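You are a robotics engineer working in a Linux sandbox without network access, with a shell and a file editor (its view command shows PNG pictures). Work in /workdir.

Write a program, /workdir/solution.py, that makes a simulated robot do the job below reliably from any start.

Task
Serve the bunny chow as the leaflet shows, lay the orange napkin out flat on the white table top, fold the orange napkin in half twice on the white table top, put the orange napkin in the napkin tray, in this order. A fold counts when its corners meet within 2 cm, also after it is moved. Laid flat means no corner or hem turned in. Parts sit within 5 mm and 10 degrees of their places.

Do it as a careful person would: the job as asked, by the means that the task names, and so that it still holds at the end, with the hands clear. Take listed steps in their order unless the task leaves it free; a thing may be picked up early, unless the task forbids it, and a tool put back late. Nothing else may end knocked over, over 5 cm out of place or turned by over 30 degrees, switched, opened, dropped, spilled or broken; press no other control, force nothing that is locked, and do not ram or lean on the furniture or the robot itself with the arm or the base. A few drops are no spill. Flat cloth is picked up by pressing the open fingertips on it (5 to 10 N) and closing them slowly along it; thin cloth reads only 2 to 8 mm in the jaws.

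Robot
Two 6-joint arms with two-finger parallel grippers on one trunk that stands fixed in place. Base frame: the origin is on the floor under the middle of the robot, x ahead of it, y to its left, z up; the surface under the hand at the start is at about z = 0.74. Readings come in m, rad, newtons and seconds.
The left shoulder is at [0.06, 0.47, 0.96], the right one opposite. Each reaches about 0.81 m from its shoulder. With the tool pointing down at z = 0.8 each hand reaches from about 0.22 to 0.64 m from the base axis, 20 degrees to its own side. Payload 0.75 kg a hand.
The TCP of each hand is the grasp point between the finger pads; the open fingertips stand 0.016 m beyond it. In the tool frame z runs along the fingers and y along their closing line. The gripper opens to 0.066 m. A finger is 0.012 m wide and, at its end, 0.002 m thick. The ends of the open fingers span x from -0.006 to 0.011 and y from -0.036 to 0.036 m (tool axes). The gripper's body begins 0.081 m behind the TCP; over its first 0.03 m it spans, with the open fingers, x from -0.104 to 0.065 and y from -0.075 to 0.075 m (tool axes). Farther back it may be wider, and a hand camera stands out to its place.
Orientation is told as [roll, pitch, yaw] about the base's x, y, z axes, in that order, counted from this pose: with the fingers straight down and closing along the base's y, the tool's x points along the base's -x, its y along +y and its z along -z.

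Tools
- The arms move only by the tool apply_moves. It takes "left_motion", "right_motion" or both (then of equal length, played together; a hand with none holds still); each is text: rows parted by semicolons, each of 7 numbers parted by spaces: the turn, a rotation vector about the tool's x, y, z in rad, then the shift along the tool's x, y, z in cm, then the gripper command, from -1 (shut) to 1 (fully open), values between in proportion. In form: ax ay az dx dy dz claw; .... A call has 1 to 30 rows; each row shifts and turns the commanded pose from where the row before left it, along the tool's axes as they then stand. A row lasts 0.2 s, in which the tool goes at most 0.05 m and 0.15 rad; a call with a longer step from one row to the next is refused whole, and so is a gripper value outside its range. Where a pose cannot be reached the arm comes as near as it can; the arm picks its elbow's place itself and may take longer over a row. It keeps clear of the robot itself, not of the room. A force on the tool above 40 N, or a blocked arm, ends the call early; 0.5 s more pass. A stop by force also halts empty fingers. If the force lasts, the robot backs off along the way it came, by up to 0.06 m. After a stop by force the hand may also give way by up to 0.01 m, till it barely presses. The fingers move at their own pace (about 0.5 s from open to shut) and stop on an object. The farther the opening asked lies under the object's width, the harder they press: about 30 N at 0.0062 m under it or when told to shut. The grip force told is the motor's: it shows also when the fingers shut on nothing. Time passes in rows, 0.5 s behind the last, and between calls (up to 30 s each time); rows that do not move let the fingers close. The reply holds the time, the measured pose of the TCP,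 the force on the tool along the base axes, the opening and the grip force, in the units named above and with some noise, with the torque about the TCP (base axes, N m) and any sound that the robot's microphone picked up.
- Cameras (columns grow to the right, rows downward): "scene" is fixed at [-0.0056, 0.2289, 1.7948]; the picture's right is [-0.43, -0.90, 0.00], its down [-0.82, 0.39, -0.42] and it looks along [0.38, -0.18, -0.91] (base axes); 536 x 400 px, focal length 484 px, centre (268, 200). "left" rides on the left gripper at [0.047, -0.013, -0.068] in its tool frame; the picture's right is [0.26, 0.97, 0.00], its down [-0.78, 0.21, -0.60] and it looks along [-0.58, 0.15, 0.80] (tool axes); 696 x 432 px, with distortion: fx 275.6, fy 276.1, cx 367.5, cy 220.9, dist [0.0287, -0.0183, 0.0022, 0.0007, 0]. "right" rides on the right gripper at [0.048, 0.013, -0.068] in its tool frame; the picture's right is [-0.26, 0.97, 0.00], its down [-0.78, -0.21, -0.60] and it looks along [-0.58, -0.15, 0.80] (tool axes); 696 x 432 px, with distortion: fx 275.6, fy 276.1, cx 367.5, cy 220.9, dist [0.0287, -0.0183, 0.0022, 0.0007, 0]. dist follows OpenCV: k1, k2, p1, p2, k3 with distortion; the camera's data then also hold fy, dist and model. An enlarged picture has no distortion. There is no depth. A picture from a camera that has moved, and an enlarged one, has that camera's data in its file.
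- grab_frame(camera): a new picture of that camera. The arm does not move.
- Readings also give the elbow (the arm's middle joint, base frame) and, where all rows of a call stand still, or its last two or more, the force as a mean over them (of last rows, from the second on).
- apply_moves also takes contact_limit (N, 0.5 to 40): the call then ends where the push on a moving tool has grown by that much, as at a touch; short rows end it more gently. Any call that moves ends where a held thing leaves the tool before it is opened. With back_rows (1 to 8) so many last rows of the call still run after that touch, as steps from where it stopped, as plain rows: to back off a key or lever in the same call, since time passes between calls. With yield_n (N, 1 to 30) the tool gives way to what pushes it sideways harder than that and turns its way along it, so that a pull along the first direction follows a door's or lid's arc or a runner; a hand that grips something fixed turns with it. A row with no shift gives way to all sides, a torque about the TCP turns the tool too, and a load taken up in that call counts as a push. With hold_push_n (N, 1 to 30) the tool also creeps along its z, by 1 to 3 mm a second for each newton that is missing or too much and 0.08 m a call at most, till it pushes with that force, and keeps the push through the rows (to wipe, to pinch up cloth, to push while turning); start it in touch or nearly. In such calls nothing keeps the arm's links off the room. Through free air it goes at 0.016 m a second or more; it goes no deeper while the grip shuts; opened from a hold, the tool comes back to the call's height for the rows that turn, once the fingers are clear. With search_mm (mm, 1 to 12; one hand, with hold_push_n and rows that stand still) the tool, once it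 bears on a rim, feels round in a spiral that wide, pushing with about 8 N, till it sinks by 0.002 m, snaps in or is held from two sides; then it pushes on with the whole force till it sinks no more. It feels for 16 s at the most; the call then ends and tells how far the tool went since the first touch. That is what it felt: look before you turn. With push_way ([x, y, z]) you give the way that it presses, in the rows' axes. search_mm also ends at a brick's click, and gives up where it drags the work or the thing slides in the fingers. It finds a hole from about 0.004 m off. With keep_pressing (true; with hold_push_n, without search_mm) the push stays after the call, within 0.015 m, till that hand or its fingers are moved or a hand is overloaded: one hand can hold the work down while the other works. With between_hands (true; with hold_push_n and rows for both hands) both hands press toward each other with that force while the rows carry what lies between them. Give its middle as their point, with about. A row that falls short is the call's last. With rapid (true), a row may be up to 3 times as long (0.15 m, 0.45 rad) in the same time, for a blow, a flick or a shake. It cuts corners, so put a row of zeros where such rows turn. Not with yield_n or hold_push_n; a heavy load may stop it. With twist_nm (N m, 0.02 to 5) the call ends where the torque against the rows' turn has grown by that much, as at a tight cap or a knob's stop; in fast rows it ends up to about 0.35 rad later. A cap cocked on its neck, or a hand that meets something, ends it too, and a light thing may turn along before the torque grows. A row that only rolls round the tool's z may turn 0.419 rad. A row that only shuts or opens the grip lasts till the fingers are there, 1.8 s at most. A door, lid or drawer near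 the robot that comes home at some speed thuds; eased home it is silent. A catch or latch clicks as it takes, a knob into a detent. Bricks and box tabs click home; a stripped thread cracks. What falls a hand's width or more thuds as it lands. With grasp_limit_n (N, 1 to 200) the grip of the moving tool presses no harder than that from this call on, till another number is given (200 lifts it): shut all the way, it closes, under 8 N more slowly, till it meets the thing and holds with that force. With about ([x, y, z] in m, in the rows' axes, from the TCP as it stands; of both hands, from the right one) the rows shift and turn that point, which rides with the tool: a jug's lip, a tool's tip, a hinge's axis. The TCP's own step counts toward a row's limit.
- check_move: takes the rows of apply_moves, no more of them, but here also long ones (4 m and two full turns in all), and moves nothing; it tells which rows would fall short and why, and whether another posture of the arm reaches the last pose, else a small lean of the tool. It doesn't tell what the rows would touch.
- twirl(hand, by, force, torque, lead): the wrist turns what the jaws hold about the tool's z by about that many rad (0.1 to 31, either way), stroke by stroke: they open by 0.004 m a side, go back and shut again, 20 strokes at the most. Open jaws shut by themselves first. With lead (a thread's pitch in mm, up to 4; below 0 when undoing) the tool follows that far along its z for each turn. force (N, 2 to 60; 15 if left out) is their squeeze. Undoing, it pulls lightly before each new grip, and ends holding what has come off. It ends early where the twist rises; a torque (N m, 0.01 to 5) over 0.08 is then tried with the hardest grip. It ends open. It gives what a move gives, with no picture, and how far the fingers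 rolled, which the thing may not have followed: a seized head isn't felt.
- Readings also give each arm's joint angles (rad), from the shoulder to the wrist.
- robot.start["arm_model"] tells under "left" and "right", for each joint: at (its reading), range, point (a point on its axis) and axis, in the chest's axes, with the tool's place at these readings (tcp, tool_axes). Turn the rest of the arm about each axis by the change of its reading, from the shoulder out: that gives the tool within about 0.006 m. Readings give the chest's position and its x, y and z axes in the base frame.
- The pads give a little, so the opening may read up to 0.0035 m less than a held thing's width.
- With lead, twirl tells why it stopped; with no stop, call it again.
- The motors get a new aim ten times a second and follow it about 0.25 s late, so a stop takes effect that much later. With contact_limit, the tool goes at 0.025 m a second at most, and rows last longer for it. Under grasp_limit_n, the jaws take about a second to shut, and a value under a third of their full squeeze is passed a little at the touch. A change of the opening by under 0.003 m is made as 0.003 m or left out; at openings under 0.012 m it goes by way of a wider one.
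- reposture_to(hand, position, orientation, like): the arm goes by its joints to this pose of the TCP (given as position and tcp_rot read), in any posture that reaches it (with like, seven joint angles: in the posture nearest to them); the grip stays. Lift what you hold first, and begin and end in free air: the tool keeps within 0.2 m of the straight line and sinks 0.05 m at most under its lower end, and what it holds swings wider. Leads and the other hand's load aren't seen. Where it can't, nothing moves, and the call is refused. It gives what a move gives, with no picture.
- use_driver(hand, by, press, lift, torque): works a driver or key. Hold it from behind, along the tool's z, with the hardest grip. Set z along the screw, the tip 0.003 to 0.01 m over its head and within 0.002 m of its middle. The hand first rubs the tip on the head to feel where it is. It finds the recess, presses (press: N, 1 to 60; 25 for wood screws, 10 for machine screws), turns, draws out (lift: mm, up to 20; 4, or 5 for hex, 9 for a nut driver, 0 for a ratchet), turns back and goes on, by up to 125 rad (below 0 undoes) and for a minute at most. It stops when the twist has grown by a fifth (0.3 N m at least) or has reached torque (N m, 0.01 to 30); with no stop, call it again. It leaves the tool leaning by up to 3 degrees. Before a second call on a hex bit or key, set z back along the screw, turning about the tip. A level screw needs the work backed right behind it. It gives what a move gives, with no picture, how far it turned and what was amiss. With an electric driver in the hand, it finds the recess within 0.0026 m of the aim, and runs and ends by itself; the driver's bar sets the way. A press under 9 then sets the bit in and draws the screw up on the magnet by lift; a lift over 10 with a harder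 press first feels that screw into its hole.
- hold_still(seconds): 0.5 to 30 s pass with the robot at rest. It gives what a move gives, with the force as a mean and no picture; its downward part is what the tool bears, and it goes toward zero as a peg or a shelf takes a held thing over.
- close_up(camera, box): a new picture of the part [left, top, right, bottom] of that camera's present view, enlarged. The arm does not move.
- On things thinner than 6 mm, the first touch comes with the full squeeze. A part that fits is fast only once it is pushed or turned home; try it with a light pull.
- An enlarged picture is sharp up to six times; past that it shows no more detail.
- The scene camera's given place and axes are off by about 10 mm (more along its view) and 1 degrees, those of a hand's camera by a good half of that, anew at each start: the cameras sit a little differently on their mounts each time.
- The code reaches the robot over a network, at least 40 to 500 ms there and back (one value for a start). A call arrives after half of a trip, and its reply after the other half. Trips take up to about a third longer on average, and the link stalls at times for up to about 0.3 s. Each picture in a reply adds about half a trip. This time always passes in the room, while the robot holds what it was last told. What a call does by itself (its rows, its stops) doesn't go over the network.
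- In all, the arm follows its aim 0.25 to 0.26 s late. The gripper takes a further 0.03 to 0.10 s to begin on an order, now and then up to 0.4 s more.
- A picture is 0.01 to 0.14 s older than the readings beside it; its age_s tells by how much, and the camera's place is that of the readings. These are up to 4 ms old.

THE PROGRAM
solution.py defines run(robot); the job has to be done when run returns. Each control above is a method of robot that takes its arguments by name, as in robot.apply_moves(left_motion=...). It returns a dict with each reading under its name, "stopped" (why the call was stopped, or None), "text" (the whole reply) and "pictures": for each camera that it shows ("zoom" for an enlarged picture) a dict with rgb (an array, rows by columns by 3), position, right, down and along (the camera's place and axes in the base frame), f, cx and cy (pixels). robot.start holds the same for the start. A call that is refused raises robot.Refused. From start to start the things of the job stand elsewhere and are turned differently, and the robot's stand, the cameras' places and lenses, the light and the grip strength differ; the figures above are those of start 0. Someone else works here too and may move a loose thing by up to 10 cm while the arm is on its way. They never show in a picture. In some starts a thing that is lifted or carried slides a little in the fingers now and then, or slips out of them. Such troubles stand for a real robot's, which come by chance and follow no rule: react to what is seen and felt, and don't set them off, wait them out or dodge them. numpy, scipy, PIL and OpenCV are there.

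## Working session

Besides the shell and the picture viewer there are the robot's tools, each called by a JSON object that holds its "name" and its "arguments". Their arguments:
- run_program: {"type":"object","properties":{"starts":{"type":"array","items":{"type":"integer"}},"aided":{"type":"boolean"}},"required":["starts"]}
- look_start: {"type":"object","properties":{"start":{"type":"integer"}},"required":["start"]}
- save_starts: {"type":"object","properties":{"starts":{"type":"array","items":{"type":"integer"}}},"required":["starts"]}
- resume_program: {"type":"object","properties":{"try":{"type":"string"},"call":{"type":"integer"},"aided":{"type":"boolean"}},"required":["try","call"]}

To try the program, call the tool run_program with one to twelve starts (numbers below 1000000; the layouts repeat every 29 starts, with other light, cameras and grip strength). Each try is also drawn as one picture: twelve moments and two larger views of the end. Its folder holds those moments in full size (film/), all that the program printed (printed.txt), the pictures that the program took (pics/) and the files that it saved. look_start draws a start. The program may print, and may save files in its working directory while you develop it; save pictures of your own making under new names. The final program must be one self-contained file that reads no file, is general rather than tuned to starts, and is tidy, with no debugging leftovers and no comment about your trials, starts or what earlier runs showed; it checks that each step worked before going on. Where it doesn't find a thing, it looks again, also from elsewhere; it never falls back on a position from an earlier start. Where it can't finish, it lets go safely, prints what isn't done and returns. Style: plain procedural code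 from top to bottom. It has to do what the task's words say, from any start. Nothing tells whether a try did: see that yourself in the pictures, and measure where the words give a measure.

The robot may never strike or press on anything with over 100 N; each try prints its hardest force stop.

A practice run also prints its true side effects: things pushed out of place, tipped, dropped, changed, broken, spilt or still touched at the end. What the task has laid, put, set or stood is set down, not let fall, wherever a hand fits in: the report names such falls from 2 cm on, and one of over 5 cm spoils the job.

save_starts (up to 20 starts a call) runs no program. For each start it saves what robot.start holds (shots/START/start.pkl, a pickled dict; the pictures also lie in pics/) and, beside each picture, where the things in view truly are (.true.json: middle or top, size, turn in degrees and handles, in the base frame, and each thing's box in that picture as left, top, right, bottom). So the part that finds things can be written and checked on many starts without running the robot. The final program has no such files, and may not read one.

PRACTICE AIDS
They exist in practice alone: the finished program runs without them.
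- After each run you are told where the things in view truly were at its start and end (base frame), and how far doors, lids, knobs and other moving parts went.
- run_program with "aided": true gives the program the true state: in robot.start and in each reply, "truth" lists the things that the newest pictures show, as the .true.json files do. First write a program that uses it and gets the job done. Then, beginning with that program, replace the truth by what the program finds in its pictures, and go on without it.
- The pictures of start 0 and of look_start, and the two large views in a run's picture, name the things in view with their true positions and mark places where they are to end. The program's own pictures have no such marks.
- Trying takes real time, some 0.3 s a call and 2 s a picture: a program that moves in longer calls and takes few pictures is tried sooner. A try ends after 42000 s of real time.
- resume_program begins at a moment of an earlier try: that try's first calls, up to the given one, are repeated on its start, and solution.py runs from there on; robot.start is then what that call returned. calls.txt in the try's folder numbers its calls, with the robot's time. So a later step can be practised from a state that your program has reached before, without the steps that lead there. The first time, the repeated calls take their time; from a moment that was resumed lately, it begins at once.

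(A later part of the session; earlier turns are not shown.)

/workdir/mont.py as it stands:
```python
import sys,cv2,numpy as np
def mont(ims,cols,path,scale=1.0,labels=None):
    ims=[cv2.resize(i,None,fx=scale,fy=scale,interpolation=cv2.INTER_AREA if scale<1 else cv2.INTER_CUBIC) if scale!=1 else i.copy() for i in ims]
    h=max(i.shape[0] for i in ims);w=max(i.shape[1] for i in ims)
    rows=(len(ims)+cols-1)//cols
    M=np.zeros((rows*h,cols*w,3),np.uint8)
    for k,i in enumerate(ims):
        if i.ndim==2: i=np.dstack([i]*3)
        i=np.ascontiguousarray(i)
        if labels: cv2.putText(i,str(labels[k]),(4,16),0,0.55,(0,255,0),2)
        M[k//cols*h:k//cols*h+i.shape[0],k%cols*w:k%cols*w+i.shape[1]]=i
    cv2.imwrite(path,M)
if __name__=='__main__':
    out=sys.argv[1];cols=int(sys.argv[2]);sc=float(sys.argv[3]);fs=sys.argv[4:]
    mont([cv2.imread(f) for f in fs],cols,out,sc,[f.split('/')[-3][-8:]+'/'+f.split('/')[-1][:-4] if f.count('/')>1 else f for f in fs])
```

```bash
cd /workdir && cat src/p3_survey.py src/p4_room.py
```

```text
# ---------------------------------------------------------------- calibration

FAULT_SPREAD = np.r_[0.02, 0.012, 0.012, 0.05, 0.04, 0.06, 0.008, 0.008, 0.008, [0.012] * 3, [0.01] * 3]
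LOOSE = np.array([0.03, 0.03, 0.02, 0.1, 0.1, 0.15])


def finger_edges():
    rows = []
    for sign in (-1, 1):
        end, near, far = (finger_points(OPENING, sign, back) for back in (0.0, 0.03, 0.045))
        for a, b, count in ((near[0], end[0], 14), (end[1], end[2], 7), (end[2], far[2], 14)):
            points = a + np.linspace(0.15, 0.85, count)[:, None] * (b - a)
            rows.append(np.c_[points, np.tile(np.r_[sign * unit(b - a), -4, 0, 0], (count, 1))])
    return np.vstack(rows)


def sighting(view, name, fit, floor):
    """A fit, kept as the shape's pose in the camera's frame with a matrix that weighs errors in it."""
    spread = np.linalg.inv(fit["information"] + np.diag(1 / LOOSE ** 2)) + np.diag(np.square(floor))
    return dict(hand=view["hand"], joints=view["joints"], name=name, weigh=np.linalg.inv(np.linalg.cholesky(spread)),
                origin=view["axes"].T @ (fit["origin"] - view["eye"]), axes=view["axes"].T @ fit["axes"])


def sight_fingers(hand, views):
    """Find the open fingers, which stay dark in all pictures; they show where the camera truly sits."""
    tone = np.zeros_like(views[0]["tone"])
    tone[..., 0] = np.minimum(np.max([view["tone"][..., 0] for view in views], 0), 0.7)
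    view = dict(views[0], tone=tone, eye=ARM[hand]["mount"][0], axes=ARM[hand]["mount"][1])
    edges, shifts = finger_edges(), np.arange(-0.03, 0.0301, 0.002)
    shifts = np.stack(np.meshgrid(shifts, shifts, shifts), -1).reshape(-1, 1, 3)
    pixels = project(view, edges[:, :3] + shifts)
    across = 4 * unit(project(view, edges[:, :3] + 0.001 * edges[:, 3:6] + shifts) - pixels)[..., ::-1] * [-1, 1]
    light = cv2.GaussianBlur(tone[..., 0], (0, 0), 2.5)
    score = (sample(light, pixels + across, 0.3) - sample(light, pixels - across, 0.3)).mean(1)
    fit = fit_shape(view, lambda eye: edges, shifts[score.argmax(), 0], np.eye(3), [0.01] * 3 + [0.012] * 3,
                    free=view["inside"] > 0)
    return [sighting(view, "fingers", fit, [0.0001] * 3 + [0.004, 0.004, 0.002])] if fit["share"] > 0.7 else []


def calibrate(sightings):
    """Find both arms' faults, with the places of the board and the tray, from all sightings.
    Gives each sighting's remaining error."""
    names = sorted({s["name"] for s in sightings} - {"fingers"})

    def errors(x):
        rows = []
        for s in sightings:
            fault = x[:15] if s["hand"] == "left" else x[15:30]
            if s["name"] == "fingers":
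                tool = origin, axes = np.zeros(3), np.eye(3)
            else:
                tool = true_tool(s["hand"], s["joints"], fault)
                origin, axes = lying_at(x[30:].reshape(-1, 3)[names.index(s["name"])])
            eye, camera = camera_at(s["hand"], *tool, fault)
            rows.append(s["weigh"] @ np.r_[axes.T @ (eye + camera @ s["origin"] - origin), spin_of(axes.T @ camera @ s["axes"])])
        return np.array(rows)

    def cost(x):
        rows = errors(x)
        return np.r_[(rows / (1 + (rows ** 2).sum(1, keepdims=True) / 25) ** 0.25).ravel(), x[:30] / np.tile(FAULT_SPREAD, 2)]

    start = np.concatenate([ARM[hand]["fault"] for hand in HANDS] + [PLACE[name] for name in names])
    x = least_squares(cost, start, x_scale=0.01, max_nfev=20, ftol=1e-4).x
    for hand, fault in zip(HANDS, (x[:15], x[15:30])):
        aimed = joints_for(hand, ARM[hand]["goal"])
        ARM[hand]["fault"] = fault
        tcp, axes = true_tool(hand, aimed, fault)
        ARM[hand]["goal"] = make_pose(hand, tcp + axes @ TIP, axes)
    PLACE.update(zip(names, x[30:].reshape(-1, 3)))
    return length(errors(x))


def sight_things(view):
    """Measure the board and the tray in one picture, near where they are thought to lie."""
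    found = []
    for name, period, floor in (("board", np.pi, [0.0003] * 3 + [0.002] * 3), ("tray", np.pi / 2, [0.001] * 3 + [0.006] * 3)):
        if shown(view, outline(name)) > 0.45 and length(view["eye"][:2] - PLACE[name][:2]) < 0.33:
            guess, _ = spot([view], name, PLACE[name][:2] - 0.04, PLACE[name][:2] + 0.04)
            guess[2] = PLACE[name][2] + wrap(guess[2] - PLACE[name][2], period)
            fits = [fit_thing(view, name, *lying_at(place), LOOSE, reaches=(16, 10, 6, 3, 2, 2)) for place in (PLACE[name], guess)]
            fit = max(fits, key=lambda fit: fit["met"])
            if fit["met"] > (110 if name == "board" else 80) and fit["share"] > 0.55:
                found.append(sighting(view, name, fit, floor))
    return found


def aim_camera(hand, target, distance, angles):
    """Poses with these angles that show the target in the free part of the hand's picture."""
    poses = np.c_[np.zeros((len(angles), 3)), angles]
    axes = attitude(poses)
    offset, mounted = camera_at(hand, np.zeros(3), np.eye(3), ARM[hand]["fault"])
    ray = mounted @ unit(np.array([0.0, -0.42, 1.0]))
    poses[:, :3] = target - axes @ (offset + distance * ray - TIP)
    return poses


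def calibration_poses(hand, name, count):
    """Poses as unlike each other as may be, all of which show this thing."""
    target = at_height(PLACE[name], TABLE)
    angles = np.stack(np.meshgrid([-0.35, 0, 0.35], np.arange(-0.7, 0.6, 0.2),
                                  bearing(hand, target) + np.arange(-1.8, 1.9, 0.45)), -1).reshape(-1, 3)
    poses = np.vstack([aim_camera(hand, target, distance, angles) for distance in (0.26, 0.33)])
    poses = poses[reachable(hand, poses) & (poses[:, 2] > 0.9) & (poses[:, 0] > 0.22) & (poses[:, 0] < 0.44)]
    joints = joints_for(hand, poses) * [2, 2, 2, 1, 1, 0.6]
    chosen = [int(np.abs(poses[:, 3:5]).sum(1).argmin())] if len(poses) else []
    while 0 < len(chosen) < min(count, len(poses)):
        chosen.append(int(length(joints[:, None] - joints[chosen]).min(1).argmax()))
    return list(poses[chosen][np.argsort(poses[chosen, 5])])


def overview_poses(hand, shift):
    side = SIDE[hand]
    return [np.array([x, side * y + shift, z, 0.0, pitch, -0.26 * side])
            for x, y, z, pitch in ((0.28, 0.3, 1.06, 0.15), (0.39, 0.22, 1.06, 0.05), (0.46, 0.32, 1.06, -0.15))]


def overview(hands, shift):
    """Pictures of the whole table from high up."""
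    views = []
    for step in range(3):
        glide({hand: overview_poses(hand, shift * SIDE[hand])[step] for hand in hands}, opening=OPENING)
        views += [look(hand) for hand in hands]
    return views


def find_board_and_tray(views):
    """Find both roughly, and which way round the board lies."""
    for name in ("board", "tray"):
        PLACE[name], score = spot(views, name, (0.15, -0.7), (0.65, 0.8))
        if score < 0.25:
            return False
    PLACE["board"] = max((PLACE["board"] + [0, 0, half] for half in (0, np.pi)), key=lambda place: sum(
        fit_thing(view, "board", *lying_at(place), LOOSE, reaches=(10, 6, 3, 2))["met"] for view in views))
    return True


def survey(shift):
    """Look over the table and calibrate both arms on the fingers, the board and the tray.
    Gives the pictures taken, or none if they do not agree."""
    views = overview(HANDS, shift)
    for hand in HANDS:
        ARM[hand]["white"] = np.median([view["white"] for view in views if view["hand"] == hand], 0)
    sightings = [s for hand in HANDS for s in sight_fingers(hand, [view for view in views if view["hand"] == hand])]
    if sightings:
        calibrate(sightings)
    if not find_board_and_tray([place_view(view) for view in views]):
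        return []
    sightings += [s for view in views for s in sight_things(view)]
    for plan in ({"right": ("board", 6), "left": ("tray", 4)}, {"left": ("board", 4)}):
        if sightings:
            calibrate(sightings)
        poses = {hand: calibration_poses(hand, *plan[hand]) if hand in plan else [rest_pose(hand)] for hand in HANDS}
        for step in range(max(len(p) for p in poses.values())):
            glide({hand: poses[hand][step] for hand in HANDS if step < len(poses[hand])})
            for hand in plan:
                if step < len(poses[hand]):
                    views.append(look(hand))
                    sightings += sight_things(views[-1])
    sound = [s for s, error in zip(sightings, calibrate(sightings)) if error < 9] if sightings else []
    if len(sound) < 0.7 * len(sightings) or any(sum(s["hand"] == hand for s in sound) < 5 for hand in HANDS):
        return []
    calibrate(sound)
    return [place_view(view) for view in views]


# ---------------------------------------------------------------- keeping clear

# The hand's body as boxes of (x from, x to, half y, back from, back to), counted from the fingertips.
HAND_BOXES = ((-0.04, 0.028, 0.078, 0.088, 0.122), (0.028, 0.062, 0.024, 0.085, 0.11),
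              (-0.12, -0.04, 0.027, 0.11, 0.155), (-0.043, 0.025, 0.04, 0.13, 0.21))
DECK_FRONT, DECK_TOP = 0.16, 0.9


def hand_points(opening):
    """Points on the hand's surface in the tool's axes, the fingers' ends left out."""
    points = [(x, sign * (opening / 2 + y), -back) for back in (0.008, 0.018, 0.03, 0.045, 0.06, 0.075)
              for x in (-0.005 - 0.4 * back, 0.0, 0.005 + 0.26 * back)
              for y in (0.09 * back, 0.002 + min(0.42 * back, 0.028)) for sign in (-1, 1)]
    for low, high, half, *backs in HAND_BOXES:
        points += [(x, y, -back) for x in np.linspace(low, high, 3) for y in np.linspace(-half, half, 2 + int(half / 0.015))
                   for back in backs]
    return np.array(points)


def clearance(poses, points, skip=()):
    """For each pose, how near these points of the hand come to anything."""
    points = poses[..., None, :3] + points @ np.swapaxes(attitude(poses), -1, -2)
    gaps = [points[..., 2] - TABLE + 0.012, np.maximum(points[..., 0] - DECK_FRONT + 0.01, points[..., 2] - DECK_TOP)]
    gaps += [np.maximum(*distance_to(name, points)) for name in PLACE if name in SIZE and name not in skip]
    if "leaflet" in PLACE:
        aside = np.abs(own_frame(PLACE["leaflet"], points)[..., 1]) - LEAFLET_HALF
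        gaps.append(np.max([0.9 * before_leaflet(points), aside, points[..., 2] - TABLE - LEAFLET_HEIGHT], 0) - 0.004)
    return np.min(gaps, 0).min(-1)


def unwound(hand, poses):
    """These poses, with each yaw on the turn that the wrist can take."""
    poses, outward = np.array(poses, float), bearing(hand, poses)
    poses[..., 5] = outward + wrap(poses[..., 5] - outward)
    return poses


def strain(hand, poses):
    """0 where the arm is at ease, rising to 1 near its limits and to 100 beyond them."""
    q = joints_for(hand, poses)
    room = np.minimum(q - JOINT_LOW, JOINT_HIGH - q).min(-1)
    return np.where(reachable(hand, poses), np.maximum(np.clip(1 - room / 0.2, 0, 1), np.clip(2 - q[..., 2] / 0.4, 0, 1)), 100.0)


def backed(poses, by):
    """These poses, drawn back along the fingers."""
    poses = np.array(poses, float)
    poses[..., :3] -= by * attitude(poses)[..., 2]
    return poses


def combinations(*choices):
    return np.stack(np.meshgrid(*choices, indexing="ij"), -1).reshape(-1, len(choices))


def travel(hand, goal, opening=None, load=None, skip=(), pace=0.03):
    """Go to a pose over whatever lies between; load holds points of what the hand carries."""
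    start = ARM[hand]["goal"]
    points = np.vstack([hand_points(OPENING if load is None else gap(hand)), [[0, 0, 0]] if load is None else load])
    best = (-1.0, None)
    for height, pull in combinations(max(start[2], goal[2]) + np.arange(0, 0.15, 0.015), [0.0, 0.1]):
        first, last = np.r_[start[:2], height, start[3:]], np.r_[goal[:2], height, goal[3:]]
        middle = (first + last) / 2
        middle[0] = max(middle[0] - pull, min(middle[0], 0.32))
        room = clearance(np.vstack([np.linspace(first, middle, 12)[1:], np.linspace(middle, last, 12)[:-1]]), points, skip).min()
        if room > best[0] + 0.003:
            best = (room, [first, middle, last, goal] if pull else [first, last, goal])
        if room > 0.028:
            break
    return glide({hand: best[1]}, pace, opening)


def park(hand):
    if length(ARM[hand]["goal"] - rest_pose(hand)) > 0.01:
        travel(hand, rest_pose(hand))


def view_pose(hand, target, distance, yaw=None):
    """A clear pose from which the hand's camera looks down on this point as steeply as it can."""
    target = at_height(target, TABLE)
    yaw = bearing(hand, target) / 2 if yaw is None else yaw
    angles = combinations([-0.3, 0.0, 0.3], np.arange(-0.7, 0.55, 0.1), yaw + np.arange(-1.2, 1.3, 0.3))
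    poses = unwound(hand, aim_camera(hand, target, distance, angles))
    eyes, _ = camera_at(hand, poses[:, :3], attitude(poses), ARM[hand]["fault"])
    cost = (length(unit(eyes - target)[:, :2]) * 3 + np.abs(angles[:, 0]) + np.abs(angles[:, 2] - yaw) * 0.4 + strain(hand, poses)
            + 50 * (clearance(poses, hand_points(OPENING)) < 0.035) + 50 * (poses[:, 2] < TABLE + 0.09))
    return poses[cost.argmin()]


def nearer_hand(point):
    return "left" if point[1] > 0.05 else "right"


def look_at(hand, target, distance, **carrying):
    park(other(hand))
    travel(hand, view_pose(hand, target, distance), **(carrying or {"opening": OPENING}))
    return look(hand)


# ---------------------------------------------------------------- touching down

def push_felt(hand):
    return JOB["reply"][hand + "_wrist_force"][2] - ARM[hand]["idle"]


def keep_lag(hand):
    """Let the command stay as far ahead of the joints as it is now."""
    ARM[hand]["lead"] = np.clip(inverse(hand, *ARM[hand]["aim"]) - read_joints(hand), -0.06, 0.06)


def lower(poses, heights):
    """Come down to these poses through these heights, making up for the joints' lag at each."""
    for step, height in enumerate(heights):
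        if step:
            for hand in poses:
                keep_lag(hand)
        glide({hand: raised(pose, height) for hand, pose in poses.items()}, pace=0.012, fine=step > 0)
        if not step:
            for hand in poses:
                ARM[hand]["idle"] = JOB["reply"][hand + "_wrist_force"][2]


def press(hands, force, deepest=0.004):
    """Lean the shoulders on until the hands push down with this force, or have sunk that far below their goals."""
    for _ in range(8):
        weak = [hand for hand in hands if push_felt(hand) < force - 1 and where(hand)[2] > ARM[hand]["goal"][2] - deepest]
        if not weak:
            return
        for hand in weak:
            ARM[hand]["lead"][1] += np.clip((force - push_felt(hand)) / 700, 0.002, 0.012)
        play({hand: [np.r_[ARM[hand]["goal"], ARM[hand]["opening"]]] * 2 for hand in weak})
```

```bash
cd /workdir && cat src/p5_serve.py dev_hooks.py e7.py off.py
```

```text
# ---------------------------------------------------------------- serving

GRIP = {"loaf": 9, "plug": 7, "chutney": 12, "carrot": 12, "raita": 12, "spoon": 12}
HOVER = 0.05


def find_things(views):
    """Find the leaflet and all loose parts in pictures of the whole table."""
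    place, score = find_leaflet(views)
    if score > 0.25:
        PLACE["leaflet"] = place
    for name in SEATS:
        if name not in LEVEL:
            PLACE.pop(name, None)
    for name in SEATS:
        if name not in LEVEL:
            place, score = spot(views, name, (0.15, -0.75), (0.75, 0.4), avoid=[thing for thing in PLACE if thing in SIZE and thing != "heap"])
            if score > 0.35:
                PLACE[name] = place
    heap = find_cloth(views, (0.15, -0.4), (0.8, 0.7))
    if heap is not None:
        PLACE["heap"] = np.r_[heap.mean(0), 0.0]


def find_cloth(views, low, high, step=0.003):
    """The outline of the largest piece of orange cloth in this area."""
    points = at_height(grid(low, high, step), TABLE + 0.002)
    mask = np.nan_to_num(from_above(views, [likeness(view, "cloth") for view in views], points)) > 0.5
    for name in PLACE:
        if name in PATCH:
            mask &= distance_to(name, points)[0] > 0
    mask = cv2.morphologyEx(mask.astype(np.uint8), cv2.MORPH_OPEN, np.ones((3, 3), np.uint8))
    loops = cv2.findContours(mask, cv2.RETR_EXTERNAL, cv2.CHAIN_APPROX_NONE)[0]
    loop = max(loops, key=cv2.contourArea, default=None)
    if loop is None or cv2.contourArea(loop) * step ** 2 < 0.007:
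        return None
    return points[loop[:, 0, 1], loop[:, 0, 0], :2]


def look_again(name):
    """Search for a part that is not where it was: first around there, then all over the table."""
    if name in PLACE and measure(look_at(nearer_hand(PLACE[name]), PLACE[name], 0.3), name, 0.14):
        return True
    for shift in (0.03, -0.04):
        for hand in HANDS:
            travel(hand, overview_poses(hand, shift * SIDE[hand])[0])
        find_things(overview(HANDS, shift))
        if name in PLACE and measure(look_at(nearer_hand(PLACE[name]), PLACE[name], 0.22), name, 0.04):
            return True
    return False


def seat_of(name):
    """Where a part belongs, as [x, y, yaw]; the plug goes by the loaf that it closes."""
    if name == "plug":
        return PLACE["loaf"]
    return np.r_[laid(SEATS[name][:2], PLACE["board"]), PLACE["board"][2]]


def grasps_of(name):
    """Ways to hold a part, as rows of the hand's pose in the part's frame and the width held."""
    pitches, across = np.arange(-0.8, 0.81, 0.1), [-np.pi / 2, np.pi / 2]
    if name == "loaf":
        return combinations([0], [0], [0.038], [-0.07, 0, 0.07], pitches, across, [0.058])
    if name == "plug":
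        return np.vstack([combinations([0], [0], [0.0145], [-0.12, 0, 0.12], pitches, yaws, [width])
                          for yaws, width in ((across, 0.04), ([0, np.pi], 0.056))])
    if name == "spoon":
        return combinations([-0.04, -0.028, -0.015, 0.0], [0], [0.0028], [-0.2, 0, 0.2], pitches[2:-2], [0, np.pi], [0.011])
    return combinations([0], [0], [0.017], [0], pitches, np.arange(24) * np.pi / 12, [0.0415])


def holding_poses(hand, grasps, place, level):
    return unwound(hand, np.c_[laid(grasps[:, :2], place), TABLE + level + grasps[:, 2], grasps[:, 3:5], grasps[:, 5] + place[2]])


def awkwardness(hand, poses, opening, skip):
    """The cost of working at these poses: 100 or more where they are out of reach or touch something."""
    cost = np.maximum(strain(hand, poses), strain(hand, backed(poses, HOVER)) / 2) + strain(hand, raised(poses, HOVER)) // 100 * 2
    fit = cost < 50
    room = np.minimum(*(clearance(p[fit], hand_points(opening), skip) for p in (poses, backed(poses, 0.025))))
    cost[fit] += np.clip(1 - room / 0.014, 0, 9) ** 2 * 6 + 100 * (room < 0)
    return np.where(fit, cost, 200.0)


def seat_choices(name):
    """Rows of the turns about the vertical, and about the spoon's handle, that a part may have over its seat."""
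    turns = np.arange(0, 2 * np.pi, PERIOD.get(name, np.pi / 12))
    return combinations(turns, np.arange(-0.6, 0.61, 0.1) if name == "spoon" else [0.0])


def seat_costs(hand, name, grasps):
    """For each of these grasps and each seat choice, the cost of putting the part in its place."""
    costs = []
    for yaw, roll in seat_choices(name):
        poses = holding_poses(hand, grasps, seat_of(name) + [0, 0, yaw], SEATS[name][2] + 0.004 * (name == "spoon"))
        poses[:, 3] += roll * np.cos(grasps[:, 5])
        costs.append(awkwardness(hand, poses, grasps[:, 6].max() + 0.007, (name, "board") + ("loaf",) * (name == "plug")) + 4 * abs(roll))
    return np.array(costs).T


def wide_enough(width):
    return min(OPENING, width + (0.013 if width < 0.02 else 0.02))


def plan_part(name):
    """The hand and grasp that suit both the part's place and its seat best."""
    best = (100.0, None, None)
    for hand in HANDS:
        for width in np.unique(grasps_of(name)[:, 6]):
            grasps = grasps_of(name)[grasps_of(name)[:, 6] == width]
            cost = awkwardness(hand, holding_poses(hand, grasps, PLACE[name], LEVEL.get(name, 0.0)), wide_enough(width),
                               (name,) + (("board", "loaf")[:1 + (name == "plug")] if name in LEVEL else ()))
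            cost += 6 * np.abs(grasps[:, 3]) + 2 * np.abs(grasps[:, 4]) + (hand == "left") + (width == 0.056)
            few = np.argsort(cost)[:40]
            cost = cost[few] + seat_costs(hand, name, grasps[few]).min(1)
            if cost.min() < best[0]:
                best = (cost.min(), hand, grasps[few[cost.argmin()]])
    return best[1:]


def pick_up(name):
    """Take a part.  Gives the hand, the grasp and the part's pose in the tool's frame, or None."""
    for _ in range(4):
        hand, grasp = plan_part(name)
        if hand is None:
            return None
        park(other(hand))
        planned = holding_poses(hand, grasp[None], PLACE[name], LEVEL.get(name, 0.0))[0]
        travel(hand, backed(planned, HOVER + SIZE[name][3] - grasp[2]), OPENING)
        yaw = PLACE[name][2]
        if not measure(look(hand), name, 0.03):
            if not look_again(name):
                return None
            continue
        if name in DISHES:
            PLACE[name][2] = yaw
        pose = holding_poses(hand, grasp[None], PLACE[name], LEVEL.get(name, 0.0))[0]
        if length(pose[:2] - planned[:2]) < 0.012 and abs(pose[5] - planned[5]) < 0.25:
            break
    else:
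        return None
    glide({hand: backed(pose, SIZE[name][3] - grasp[2] + 0.012)}, pace=0.012, opening=wide_enough(grasp[6]))
    trim([hand], sideways=0.0015, upward=0.004, tries=2)
    glide({hand: pose}, pace=0.008, fine=True)
    trim([hand], sideways=0.002, upward=0.001 if name == "spoon" else 0.002, tries=3)
    set_opening([hand], 0.0, grasp_limit_n=GRIP[name])
    set_opening([hand], 0.0)
    if not -0.0055 < gap(hand) - grasp[6] < 0.004:
        let_go(hand, grasp[6])
        return None
    _, origin, axes = body_of(name)
    now = where(hand)
    hold = attitude(now).T @ (origin - now[:3]), attitude(now).T @ axes
    hold[0][1] = -grasp[2] * -hold[1][1, 2]
    LEVEL.pop(name, None)
    glide({hand: raised(pose, 0.035)}, pace=0.012)
    return hand, grasp, hold


def let_go(hand, width):
    set_opening([hand], min(OPENING, width + 0.008), 2)
    glide({hand: backed(ARM[hand]["goal"], HOVER + 0.02)}, pace=0.012)


def pose_for(hand, hold, origin, axes):
    """The hand's pose at which what it holds has this origin and these axes."""
    tool = axes @ hold[1].T
    return make_pose(hand, origin - tool @ hold[0], tool)


def seat_pose(hand, name, hold, choice):
    place = seat_of(name) + [0, 0, choice[0]]
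    axes = turn(2, place[2]) @ turn(0, choice[1])
    pivot = np.array([0, 0, 0.006])
    return pose_for(hand, hold, at_height(place, TABLE + SEATS[name][2]) + pivot - axes @ pivot, axes)


def see_held(view, name, hold):
    """Fit the part between the fingers.  Gives its pose in the tool's frame, or None if it is not there."""
    tip, tool = view["tool"]
    fits = [fit_thing(view, name, tip + tool @ (hold[0] + shift), tool @ hold[1], [0.004, 0.004, 0.003, 0.03, 0.03, 0.06],
                      reaches=(24, 14, 8, 4, 3)) for shift in ([0, 0, 0], [0, 0, 0.006], [0.005, 0, 0], [-0.005, 0, 0])]
    fit = max(fits, key=lambda fit: fit["met"])
    print('   held', name, fit['met'], round(fit['share'], 2), ((tool.T @ (fit["origin"] - tip) - hold[0]) * 1e3).round(1), np.degrees(spin_of(tool.T @ fit['axes'] @ hold[1].T)).round(1))
    return (tool.T @ (fit["origin"] - tip), tool.T @ fit["axes"]) if fit["share"] > 0.35 and fit["met"] > 15 else None


def put_in_place(name, hand, grasp, hold):
    """Carry the held part over its seat, aim it by sight and set it down.  False if it is lost on the way."""
    base = "loaf" if name == "plug" else "board"
    load = hold[0] + np.vstack([at_height(loop[::2], z) for rings in BODIES[name] for loop, z in rings]) @ hold[1].T
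    carrying = dict(load=load, skip=(name,), pace=0.025)
    for _ in range(4):
        choice = seat_choices(name)[seat_costs(hand, name, grasp[None])[0].argmin()]
        planned = seat_pose(hand, name, hold, choice)
        travel(hand, raised(planned, 0.04), **carrying)
        if gap(hand) < grasp[6] / 2:
            return False
        view = look(hand)
        hold = see_held(view, name, hold) or hold
        held = [(name, view["tool"][0] + view["tool"][1] @ hold[0], view["tool"][1] @ hold[1])]
        if not measure(view, base, 0.0, held):
            view = look_at(hand, PLACE["board"], 0.33, **carrying)
            measure(view, "board", 0.14, [(name, view["tool"][0] + view["tool"][1] @ hold[0], view["tool"][1] @ hold[1])])
            continue
        pose = seat_pose(hand, name, hold, choice)
        print('   aim', ((pose - planned) * 1e3).round(1))
        if length(pose[:2] - planned[:2]) < 0.012:
            break
    else:
        pose = planned
    pose = raised(pose, 0.004 * (name == "spoon"))
    lower({hand: pose}, [0.02, 0.011])
    trim([hand], sideways=0.0006, upward=0.003, tries=4)
    print('   trimmed', ((where(hand) - pose) * 1e3).round(1))
    glide({hand: raised(pose, 0.004)}, pace=0.004, fine=True)
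    print('   in', ((where(hand) - pose) * 1e3).round(1), round(push_felt(hand), 1))
    glide({hand: pose}, pace=0.004, fine=True)
    print('   down', ((where(hand) - pose) * 1e3).round(1), round(push_felt(hand), 1))
    press([hand], 3.0)
    print('   pressed', ((where(hand) - pose) * 1e3).round(1), round(push_felt(hand), 1))
    LEVEL[name], PLACE[name] = SEATS[name][2], seat_of(name) + [0, 0, choice[0]]
    let_go(hand, grasp[6])
    return True


def seat_error(hand, name):
    """Look at a part that was just put down: how far is it from its seat?"""
    set_opening([hand], OPENING)
    view = look(hand)
    measure(view, "board", 0.0)
    fit = measure(view, name, 0.0)
    if not fit:
        return None
    return own_frame(seat_of(name), PLACE[name]), wrap(PLACE[name][2] - seat_of(name)[2], PERIOD.get(name, 1e-9)), fit['origin'][2] - TABLE, fit['share']


# ---- development hooks
import pickle as _pk, time as _time, copy as _copy, os as _os
np.set_printoptions(precision=4, suppress=True, linewidth=170)
_LOG = []
_DEV = dict(calls=0, n=0, truth={})
_mv = make_view
def make_view(hand, picture):
    v = _mv(hand, picture)
    _LOG.append(dict(hand=hand, picture=picture, reply={k: x for k, x in JOB['reply'].items() if k != 'pictures'}, arm=_copy.deepcopy(ARM), place=_copy.deepcopy(PLACE), level=dict(LEVEL), tag=JOB.get('tag'), truth=_copy.deepcopy(_DEV['truth']), call=_DEV['calls']))
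    v['n'] = len(_LOG) - 1
    return v
class _Proxy:
    def __init__(s, r):
        s.r = r; s.start = r.start; s.Refused = r.Refused; s.note(r.start)
    def note(s, reply):
        for t in reply.get('truth', []): _DEV['truth'][t['name']] = t
    def __getattr__(s, k):
        f = getattr(s.r, k)
        def g(**a):
            r = f(**a); _DEV['calls'] += 1; s.note(r)
            if k == 'apply_moves' and (r['stopped'] or any(' hand' in q for q in r)): print('   [%d] stop:' % _DEV['calls'], r['stopped'], [(q, r[q]) for q in r if ' hand' in q])
            return r
        return g
_begin = begin
def begin(robot):
    _begin(_Proxy(robot))
def truth(name):
    for k, t in _DEV['truth'].items():
        if name in k and 'centre' in t: return t
def checkpoint(tag):
    print('checkpoint', tag, 'call', _DEV['calls'], 'time', JOB['reply']['time'])
    _pk.dump(dict(arm=ARM, place=PLACE, level=LEVEL, dev=_DEV, job={k: v for k, v in JOB.items() if k != 'robot'}), open('ck_%s.pkl' % tag, 'wb'))
def restore(robot, run, tag):
    d = _pk.load(open('/workdir/runs/%s/ck_%s.pkl' % (run, tag), 'rb'))
    ARM.update(d['arm']); PLACE.update(d['place']); LEVEL.update(d.get('level', {})); JOB.update(d['job']); _DEV.update(d['dev']); JOB['robot'] = _Proxy(robot)
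def dump():
    _pk.dump(dict(log=_LOG, arm=ARM, place=PLACE, start=JOB['robot'].start, job={k: v for k, v in JOB.items() if k not in ('robot', 'reply')}), open('log.pkl', 'wb'))
def st(tag='', hands=HANDS):
    r = JOB['reply']
    print(tag, 't', r['time'], *['%s %s F%s gap %.4f g%.0f' % (h[0], where(h).round(4), r[h + '_wrist_force'], gap(h), r[h + '_grasp_force']) for h in hands])
def snap(name, cam='scene', at=None, rad=0.3):
    r = JOB['robot']
    if cam == 'scene' and at is not None:
        if 'scene' not in _DEV: _DEV['scene'] = {k: v for k, v in r.grab_frame(camera='scene')['pictures']['scene'].items() if k != 'rgb'}
        p = _DEV['scene']; l = (np.asarray(at) - p['position']) @ camera_axes(p); u, v = l[:2] / l[2] * p['f'] + [p['cx'], p['cy']]; s = rad * p['f'] / l[2]
        p = r.close_up(camera='scene', box=[int(max(0, u - s * 1.34)), int(max(0, v - s)), int(min(536, u + s * 1.34)), int(min(400, v + s))])['pictures']['zoom']
    elif cam == 'scene': p = r.grab_frame(camera=cam)['pictures'][cam]
    else: p = r.grab_frame(camera=cam)['pictures'][cam]; make_view(cam, p)
    _DEV['n'] += 1
    cv2.imwrite('x%02d_%s.png' % (_DEV['n'], name), p['rgb'][..., ::-1])
def nap(tag=''):
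    n = truth('orange napkin'); C = np.array(n['own_corners'])
    print(tag, 'nap', n['own_corners'], n['lies_open'], n['top_z'], np.round([np.linalg.norm(C[a] - C[(a + 1) % 4]) for a in range(4)], 3), {k: v for k, v in n.items() if k not in ('own_corners', 'lies_open', 'top_z', 'box', 'name', 'corners', 'centre')}); return C
def topmap(name, views, c, rad=.22, marks=()):
    pts = at_height(grid(np.asarray(c[:2]) - rad, np.asarray(c[:2]) + rad, rad / 320), TABLE)
    im = np.dstack([from_above(views, [np.where(v['free'], v['rgb'][..., k] / v['white'][k] * 200, np.nan).astype(np.float32) for v in views], pts) for k in (2, 1, 0)])
    im = np.ascontiguousarray(np.clip(np.nan_to_num(im), 0, 255).astype(np.uint8)[::-1, ::-1])
    px = lambda p: (int((c[1] + rad - p[1]) * 320 / rad), int((c[0] + rad - p[0]) * 320 / rad))
    for x in np.arange(0, .9, .1):
        for y in np.arange(-.7, .8, .1): cv2.drawMarker(im, px((x, y)), (255, 0, 0), 0, 7)
    cv2.putText(im, '%.2f %.2f' % tuple(c[:2]), (500, 630), 0, .6, (255, 0, 0), 2)
    t = truth('orange napkin')
    for i, p in enumerate(t['own_corners'] if t else []): cv2.circle(im, px(p), 3, (0, 255, 0), -1); cv2.putText(im, str(i), px(p), 0, .6, (0, 160, 0), 2)
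    for p in marks: cv2.circle(im, px(p), 5, (255, 0, 255), 1)
    _DEV['n'] += 1; cv2.imwrite('x%02d_%s.png' % (_DEV['n'], name), im)
_NM={'loaf':'curry','plug':'plug','spoon':'spoon','chutney':'chutney','carrot':'carrot','raita':'raita'}
def seat_truth(n):
    b,t=truth('board'),truth(_NM[n]);B=np.r_[b['centre'][:2],np.radians(b['yaw'])]
    print('   TRUE',n,((own_frame(B,np.array(t['centre']))-SEATS[n][:2])*1e3).round(1),'yaw',round(np.degrees(wrap(np.radians(t['yaw'])-B[2],PERIOD.get(n,1e-9)))),'tilt',t['tilt'],t['foot_top_z'])
def run(robot):
    RUN='041_start1'
    restore(robot,RUN,'survey')
    try:
        L=_pk.load(open('/workdir/runs/%s/log.pkl'%RUN,'rb'))['log'][:6];rep=JOB['reply'];vs=[]
        for e in L: JOB['reply']=e['reply'];vs.append(_mv(e['hand'],e['picture']))
        JOB['reply']=rep;find_things(vs);print(PLACE)
        for n in SEATS:
            JOB['tag']=n;r=pick_up(n)
            if r is None: print('no pick',n);continue
            print(n,r[0],r[1],'gap',gap(r[0]),JOB['reply']['time'])
            put_in_place(n,*r);print('   seen',seat_error(r[0],n));seat_truth(n)
        checkpoint('served')
    finally: dump()
# offline helpers
import pickle, copy, cv2, numpy as np
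from lib import *
import lib
from mont import mont
np.set_printoptions(precision=4, suppress=True, linewidth=170)
def load(run):
    d=pickle.load(open(f'/workdir/runs/{run}/log.pkl','rb'))
    ARM.clear();ARM.update(d['arm']);PLACE.clear();PLACE.update(d['place']);JOB.update(d.get('job',{}))
    return d
def view_of(e):
    JOB['reply']=e['reply'];v=make_view(e['hand'],e['picture']);v['truth']=e.get('truth');v['tag']=e.get('tag');return v
def draw(view,pts,col=(0,255,0),im=None,s=1):
    im=cv2.resize(view['rgb'][...,::-1],None,fx=s,fy=s,interpolation=cv2.INTER_CUBIC) if im is None else im
    for p in project(view,pts):
        if np.abs(p).max()<3000: cv2.circle(im,(int((p[0]+.5)*s*16-8),int((p[1]+.5)*s*16-8)),10,col,-1,cv2.LINE_AA,4)
    return im
def crop(im,view,pts,s,m=15):
    p=project(view,pts);a=np.maximum(p.min(0)-m,0)*s;b=(p.max(0)+m)*s
    return im[int(a[1]):int(b[1]),int(a[0]):int(b[0])]
```

```bash
cd /workdir && cat runs/045_start1/printed.txt && cat ex_cloth.py e3.py mont.py m.sh && ls runs/045_start1 runs/045_start1/pics | head -80
```

```text
{'board': array([ 0.3388, -0.1663,  4.6031]), 'tray': array([0.3744, 0.4037, 0.0346]), 'leaflet': array([ 0.6693, -0.145 , -0.028 ]), 'loaf': array([ 0.49 , -0.442,  1.4  ]), 'plug': array([0.582, 0.04 , 1.7  ]), 'chutney': array([ 0.55 , -0.056,  0.   ]), 'carrot': array([ 0.534, -0.322,  0.   ]), 'raita': array([ 0.332, -0.352,  0.   ]), 'spoon': array([ 0.468, -0.118,  1.5  ]), 'heap': array([0.497 , 0.1837, 0.    ])}
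no pick loaf
no pick plug
chutney right [0.     0.     0.017  0.     0.5    4.1888 0.0415] gap 0.0385 129.0
   held chutney 52 0.52 [ 2.7  0.  -1.7] [-0.2  0.4 -0. ]
   aim [-1.1  1.5 -2.8 -3.2 -7.  -2.3]
   trimmed [-0.1 -0.3 10.5  5.8 -1.3  8.3]
   in [-0.  -0.7  5.1  3.5  1.9  3.9] 2.7
   down [ 0.7 -0.3  5.   1.1  9.3  8.6] 13.3
   pressed [ 0.7 -0.3  5.   1.1  9.3  8.6] 13.3
   seen (array([-0.0007, -0.0006]), np.float64(-2.5652015636649578e-11), np.float64(0.010019951127270499), np.float64(0.6693548387096774))
   TRUE chutney [-0.7  1.6] yaw 0 tilt 0 [0.749, 0.781]
carrot right [ 0.      0.      0.017   0.     -0.      5.236   0.0415] gap 0.0406 178.3
   held carrot 17 0.4 [ 0.8 -0.1 -1.8] [0.1 1.  0.4]
   aim [ -1.2  -1.   -1.8   1.2 -18.   11.4]
   trimmed [ -3.7  -3.4   6.3  -8.9 -13.6   0.9]
   in [-1.4 -1.1  6.7 -2.  -1.5  1.5] -3.4
   down [-0.3  0.7  6.5  4.   5.4  1.1] -1.4
   pressed [-1.4 -0.5 -1.8 -1.4 -1.9  0.8] 3.3
   seen None
   TRUE carrot [-0.9 -1.3] yaw 0 tilt 0 [0.749, 0.781]
raita right [ 0.      0.      0.017   0.     -0.      1.8326  0.0415] gap 0.0423 229.9
   held raita 38 0.43 [ 3.5  0.  -2.4] [0.5 0.3 0. ]
   aim [-2.6  1.5 -2.3  8.2 -5.5  4. ]
   trimmed [ 0.3  0.1  9.1  1.2 -0.1  2.9]
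   in [  2.7   2.7   9.4 -12.    8.7   3. ] -1.0
   down [  3.7   3.6   7.2 -14.9  11.8   3.8] 2.3
   pressed [  3.7   3.6   7.2 -14.9  11.8   3.8] 2.3
   seen None
   TRUE raita [-1.2  0.2] yaw 0 tilt 14 [0.747, 0.79]
spoon right [-0.04    0.      0.0028  0.     -0.      3.1416  0.011 ] gap 0.0109 276.7
   held spoon 34 0.81 [ 0.7  0.1 -2.4] [ 0.1 -0.2 -0.4]
   held spoon 34 0.81 [ 0.2  0.  -0.3] [ 0. -0. -0.]
   held spoon 32 0.78 [0.  0.  0.1] [0.  0.1 0.3]
   held spoon 31 0.76 [ 2.1 -0.4  2.4] [ 0.2 -0.3 -0.5]
   trimmed [-0.3 -0.2  9.   0.1 -0.1  5. ]
   in [  1.    2.4   6.5  -7.1 -11.9   2.4] -0.1
   down [  0.4   2.9   3.   -7.4 -11.5  -0.9] 4.1
   pressed [  0.4   2.9   3.   -7.4 -11.5  -0.9] 4.1
   seen (array([-0.006 , -0.0005]), np.float64(-0.005932002549740023), np.float64(0.012552783214276109), np.float64(1.0))
   TRUE spoon [-5.6 -0.3] yaw 0 tilt 4 [0.748, 0.768]
checkpoint served call 198 time 345.5
def tilted(hand, point, yaw, lean):
    out = bearing(hand, point)
    axes = spin(np.r_[way(out - np.pi / 2), 0] * lean) @ turn(2, yaw) @ DOWN
    return make_pose(hand, point, axes)
def least_lean(hand, point, yaw):
    for lean in np.arange(0,1.6,.05):
        if reachable(hand, tilted(hand, point, yaw, lean)): return tilted(hand, point, yaw, lean+.08 if lean else 0)
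    print('UNREACHABLE',hand,point)
def lifting(hand): return JOB['reply'][hand + '_wrist_force'][2]
def take_lag(hand): ARM[hand]['lead'] = inverse(hand, *ARM[hand]['aim']) - read_joints(hand)
def descend(poses, **o):
    glide({h: raised(p, .02) for h, p in poses.items()}, pace=.012, **o)
    for h in poses: ARM[h]['idle'] = lifting(h)
    for z in (.007, 0):
        for h in poses: take_lag(h)
        glide({h: raised(p, z) for h, p in poses.items()}, pace=.01, fine=True)
def press(hands, force):
    for _ in range(8):
        weak = [h for h in hands if lifting(h) - ARM[h]['idle'] < force - 1]
        if not weak: return
        for h in weak: ARM[h]['lead'][1] += np.clip((force - lifting(h) + ARM[h]['idle']) / 700, .002, .012)
        play({h: [np.r_[ARM[h]['goal'], ARM[h]['opening']]] * 2 for h in weak})
def pinch(poses, opening, force=7, rows=8):
    glide({h: raised(p, .06) for h, p in poses.items()}, opening=opening)
    descend(poses); press(poses, force)
    for h in poses: print('   touch', h, ((where(h) - poses[h]) * 1e3).round(1), 'F', round(lifting(h) - ARM[h]['idle'], 1), end=' ')
    set_opening(poses, 0, rows); shut(poses)
    print('gap', [gap(h) for h in poses], 'F', [round(lifting(h) - ARM[h]['idle'], 1) for h in poses])
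def lay_go(poses, opening=.05, force=4):
    descend(poses); press(poses, force); set_opening(poses, opening, 6)
    glide({h: raised(p, .06) for h, p in poses.items()}, pace=.015)
def wedge_corners(views, low, high, step=.0015):
    points = grid(np.asarray(low) - .045, np.asarray(high) + .045, step)
    like = np.nan_to_num(from_above(views, [likeness(v, 'cloth') for v in views], at_height(points, TABLE + .001)), nan=.5)
    k = grid((-30 * step,) * 2, (30.5 * step,) * 2, step)
    angles = np.arange(0, 2 * np.pi, np.radians(4)); S = []
    for a in angles:
        u, v = k @ way(a - np.pi / 4), k @ way(a + np.pi / 4); near, far = np.minimum(u, v), np.maximum(u, v)
        s = 1
        for im, m in ((like, (near > 0) & (near < .006) & (far < .04)), (like, (near > 0) & (far < .012)), (1 - like, (near < 0) & (near > -.006) & (far < .04))):
            s = s * cv2.matchTemplate(im, (m / m.sum()).astype(np.float32), cv2.TM_CCORR)
        S.append(s)
    S = np.array(S); best = S.max(0); pk = (best == ndimage.maximum_filter(best, 13)) & (best > .5)
    return sorted([(float(best[i, j]), points[i + 30, j + 30], angles[S[:, i, j].argmax()]) for i, j in zip(*np.nonzero(pk))], key=lambda c: -c[0])
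def peek(hand, target, yaw=None, dist=.22):
    b = bearing(hand, target)
    for pitch in np.arange(.3, -.9, -.1):
        p = aim_camera(hand, at_height(target, TABLE), dist, np.array([[0, pitch, b if yaw is None else yaw]]))[0]
        if reachable(hand, p) and p[2] > .83: break
    glide({hand: p}, opening=OPENING); return look(hand)
def see_corner(hand, hint, r=.025):
    v = peek(hand, hint); c = wedge_corners([v], hint[:2] - r, hint[:2] + r)
    print('  corner', hand, [(round(s, 2), p.round(4), round(a, 2)) for s, p, a in c[:2]], 'hint', hint)
    return c[0][1], c[0][2]
def yaw_near(hand, point, yaw, want):
    return make_pose(hand, at_height(point, TABLE), turn(2, want + wrap(yaw - want, np.pi)) @ DOWN)
def pitched(hand, xy, yaw, z=TABLE):
    for lean in np.arange(0, 1.2, .05):
        for s in (1, -1):
            p = make_pose(hand, at_height(xy, z), turn(2, yaw) @ turn(1, s * lean) @ DOWN)
            q = joints_for(hand, p)
            if reachable(hand, p) and q[1] < 1.1: return p
    print('NO PITCH', hand, xy, yaw)
def shut(hands):
    for _ in range(4):
        if all(JOB['reply'][h + '_grasp_force'] > 15 for h in hands): return
        set_opening(hands, 0)
def pinch_point(c, a, yaw, opening, margin=.005):
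    hems = way(a + np.array([-1, 1]) * np.pi / 4); d = way(yaw + np.pi / 2); e = way(yaw)
    return c + (margin + np.abs(hems @ d) * opening / 2 + np.abs(hems @ e) * .003) @ hems
def over(c, name='top', hand='left', rad=.22):
    glide({other(hand): rest_pose(other(hand))})
    v = peek(hand, np.asarray(c), dist=.4); topmap(name, [v], c, rad); return v
def slide(hand, p, shift, force=4, opening=.02):
    glide({hand: raised(p, .06)}, opening=opening); descend({hand: p}); press([hand], force)
    q = p.copy(); q[:2] += shift
    glide({hand: q}, pace=.006, fine=True); print('   slid', ((where(hand) - q) * 1e3).round(1), round(lifting(hand) - ARM[hand]['idle'], 1))
    glide({hand: raised(q, .06)}, pace=.015)
def over(c, name='top', hand='left', rad=.22):
    glide({other(hand): rest_pose(other(hand))})
    c = np.asarray(c)[:2]; vs = []
    for d in (-.07, .07):
        p = aim_camera(hand, at_height(c + [d, 0], TABLE), .36, np.array([[0, .25, -.26]]))[0]
        if not reachable(hand, p): p = aim_camera(hand, at_height(c + [d, 0], TABLE), .36, np.array([[0, 0, -.26]]))[0]
        glide({hand: p}, opening=OPENING); vs.append(look(hand))
    topmap(name, vs, c, rad); return vs
def pinch(poses, opening, force=6):
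    glide({h: raised(p, .06) for h, p in poses.items()}, opening=opening)
    descend(poses); press(poses, force)
    for h in poses: print('   touch', h, ((where(h) - poses[h]) * 1e3).round(1), 'F', round(lifting(h) - ARM[h]['idle'], 1), end=' ')
    play({h: [np.r_[ARM[h]['goal'], o] for o in (*np.linspace(opening, .014, 5)[1:], 0, 0)] for h in poses}); shut(poses)
    print('gap', [gap(h) for h in poses], 'F', [round(lifting(h) - ARM[h]['idle'], 1) for h in poses])
def quad(views, c, rad=.25, step=.0015, z=.002):
    pts = grid(np.asarray(c[:2]) - rad, np.asarray(c[:2]) + rad, step)
    like = np.nan_to_num(from_above(views, [likeness(v, 'cloth') for v in views], at_height(pts, TABLE + z)), nan=0)
    loop = max(cv2.findContours((like > .5).astype(np.uint8), cv2.RETR_EXTERNAL, cv2.CHAIN_APPROX_NONE)[0], key=cv2.contourArea)[:, 0]
    loop = pts[loop[:, 1], loop[:, 0]]
    box = cv2.boxPoints(cv2.minAreaRect((loop * 1000).astype(np.float32))) / 1000
    mid = box.mean(0); Q = np.array([loop[(loop @ (unit(b - box[i - 1]) + unit(b - box[(i + 1) % 4]))).argmax()] for i, b in enumerate(box)])
    Q = Q[np.argsort((heading(Q - mid) + 0) % (2 * np.pi))]
    print('quad', Q.round(4).tolist(), length(Q - np.roll(Q, -1, 0)).round(3), 'area', round(cv2.contourArea((loop * 1000).astype(np.float32)) / 298 ** 2, 3)); return Q
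def pinch(poses, opening, force=6, rows=4):
    glide({h: raised(p, .06) for h, p in poses.items()}, opening=opening)
    descend(poses); press(poses, force)
    for h in poses: print('   touch', h, ((where(h) - poses[h]) * 1e3).round(1), 'F', round(lifting(h) - ARM[h]['idle'], 1), end=' ')
    play({h: [np.r_[ARM[h]['goal'], o] for o in (*np.linspace(opening, .014, rows + 1)[1:], 0, 0)] for h in poses}); shut(poses)
    print('gap', [gap(h) for h in poses], 'F', [round(lifting(h) - ARM[h]['idle'], 1) for h in poses], [((where(h) - poses[h]) * 1e3).round(1) for h in poses])
def corners(): return np.array(truth('orange napkin')['own_corners'])
def zoom(h,name='z',box=(270,40,490,205)):
    p=JOB['robot'].close_up(camera=h,box=list(box))['pictures']['zoom'];_DEV['n']+=1;cv2.imwrite('x%02d_%s.png'%(_DEV['n'],name),p['rgb'][...,::-1])
def edge(h,P,o=.044,F=8):
    glide({h:[raised(P,.1),raised(P,.06)]},opening=o);descend({h:P});press([h],F)
    set_opening([h],.013,8);set_opening([h],0,2);shut([h]);print('edge',gap(h),((where(h)-P)*1e3).round(1))
_play=play
def squeeze(hands,o,rows=8):
    keep={h:(ARM[h]['goal'].copy(),ARM[h]['lead'].copy()) for h in hands}
    set_opening(hands,.013,rows);set_opening(hands,0,2);shut(hands)
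def nap(tag=''):
    n = truth('orange napkin'); C = np.array(n['own_corners'])
    print(tag, (C*1000).round().astype(int).tolist(), 'open', n['lies_open'], 'top', n['top_z'], 'd01,12,23,30,02,13', [int(round(1000*np.linalg.norm(C[a] - C[b]))) for a,b in ((0,1),(1,2),(2,3),(3,0),(0,2),(1,3))]); return C
def go(h,x,y,z,yaw=0,pace=.015,**o):
    p=make_pose(h,[x,y,TABLE+z],turn(2,yaw)@DOWN)
    while not (reachable(h,p) and joints_for(h,p)[2]>.42): p=make_pose(h,p[:3],spin(np.r_[way(bearing(h,p) - np.pi / 2), 0] * .03)@attitude(p))
    return p
def run(robot):
    restore(robot,'031_start22','f1')
    try:
        m=np.array([.383,.02,.75]);h='right'
        glide({'left':rest_pose('left')})
        c=np.array([.378,-.026])
        P=pitched(h,c,0);print(P)
        edge(h,P,o=.064,F=13);snap('p',h);nap()
        for z in(.06,.17):
            glide({h:go(h,*c,z)},pace=.015);snap('s',at=m,rad=.2);nap()
        snap('p',h)
        glide({h:go(h,c[0],c[1]+.05,.16)},pace=.015)
        glide({h:[go(h,c[0],c[1]+.05-.14*np.sin(f),.01+.12*np.cos(f)) for f in np.linspace(0,np.pi/2,6)]},pace=.015);nap();snap('s',at=m,rad=.2)
        set_opening([h],.024,2);glide({h:go(h,c[0],c[1]-.105,.012)});glide({h:go(h,c[0],c[1]-.105,.1)});nap()
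        quad(over(m),m)
    finally: dump()
import sys,cv2,numpy as np
def mont(ims,cols,path,scale=1.0,labels=None):
    ims=[cv2.resize(i,None,fx=scale,fy=scale,interpolation=cv2.INTER_AREA if scale<1 else cv2.INTER_CUBIC) if scale!=1 else i.copy() for i in ims]
    h=max(i.shape[0] for i in ims);w=max(i.shape[1] for i in ims)
    rows=(len(ims)+cols-1)//cols
    M=np.zeros((rows*h,cols*w,3),np.uint8)
    for k,i in enumerate(ims):
        if i.ndim==2: i=np.dstack([i]*3)
        i=np.ascontiguousarray(i)
        if labels: cv2.putText(i,str(labels[k]),(4,16),0,0.55,(0,255,0),2)
        M[k//cols*h:k//cols*h+i.shape[0],k%cols*w:k%cols*w+i.shape[1]]=i
    cv2.imwrite(path,M)
if __name__=='__main__':
    out=sys.argv[1];cols=int(sys.argv[2]);sc=float(sys.argv[3]);fs=sys.argv[4:]
    mont([cv2.imread(f) for f in fs],cols,out,sc,[f.split('/')[-3][-8:]+'/'+f.split('/')[-1][:-4] if f.count('/')>1 else f for f in fs])
#!/bin/bash
# m.sh cols height [glob]: montage of the snaps of the newest run
cd /workdir; r=$(ls -d runs/* | tail -1); rm -f v/a.png; python3 - "$1" "$2" $r/${3:-x*}.png <<'P'
import sys,cv2,numpy as np
fs=sys.argv[3:];n=int(sys.argv[1]);H=int(sys.argv[2]);ims=[]
for f in fs:
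    i=cv2.imread(f);i=cv2.resize(i,(int(H*i.shape[1]/i.shape[0]),H),interpolation=cv2.INTER_AREA);cv2.putText(i,f.split('/')[-1][1:-4],(2,14),0,.5,(0,200,0),2);ims.append(i)
rows=[np.hstack(ims[k:k+n]) for k in range(0,len(ims),n)];W=max(r.shape[1] for r in rows)
cv2.imwrite('v/a.png',np.vstack([np.pad(r,((0,0),(0,W-r.shape[1]),(0,0))) for r in rows]))
P
runs/045_start1:
calls.txt
ck_served.pkl
film
film.png
log.pkl
pics
printed.txt
solution.py

runs/045_start1/pics:
063_left.json
063_left.png
067_right.json
067_right.png
068_right.json
068_right.png
085_right.json
085_right.png
086_right.json
086_right.png
102_right.json
102_right.png
103_right.json
103_right.png
113_right.json
113_right.png
114_right.json
114_right.png
118_right.json
118_right.png
132_right.json
132_right.png
133_right.json
133_right.png
153_right.json
153_right.png
154_right.json
154_right.png
158_right.json
158_right.png
159_right.json
159_right.png
160_right.json
160_right.png
169_right.json
169_right.png
170_right.json
170_right.png
181_right.json
181_right.png
182_right.json
182_right.png
186_right.json
186_right.png
187_right.json
187_right.png
202_right.json
202_right.png
203_right.json
203_right.png
205_right.json
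205_right.png
207_right.json
207_right.png
208_right.json
208_right.png
211_right.json
211_right.png
213_right.json
213_right.png
214_right.json
214_right.png
217_right.json
217_right.png
218_right.json
218_right.png
220_right.json
220_right.png
221_right.json
```

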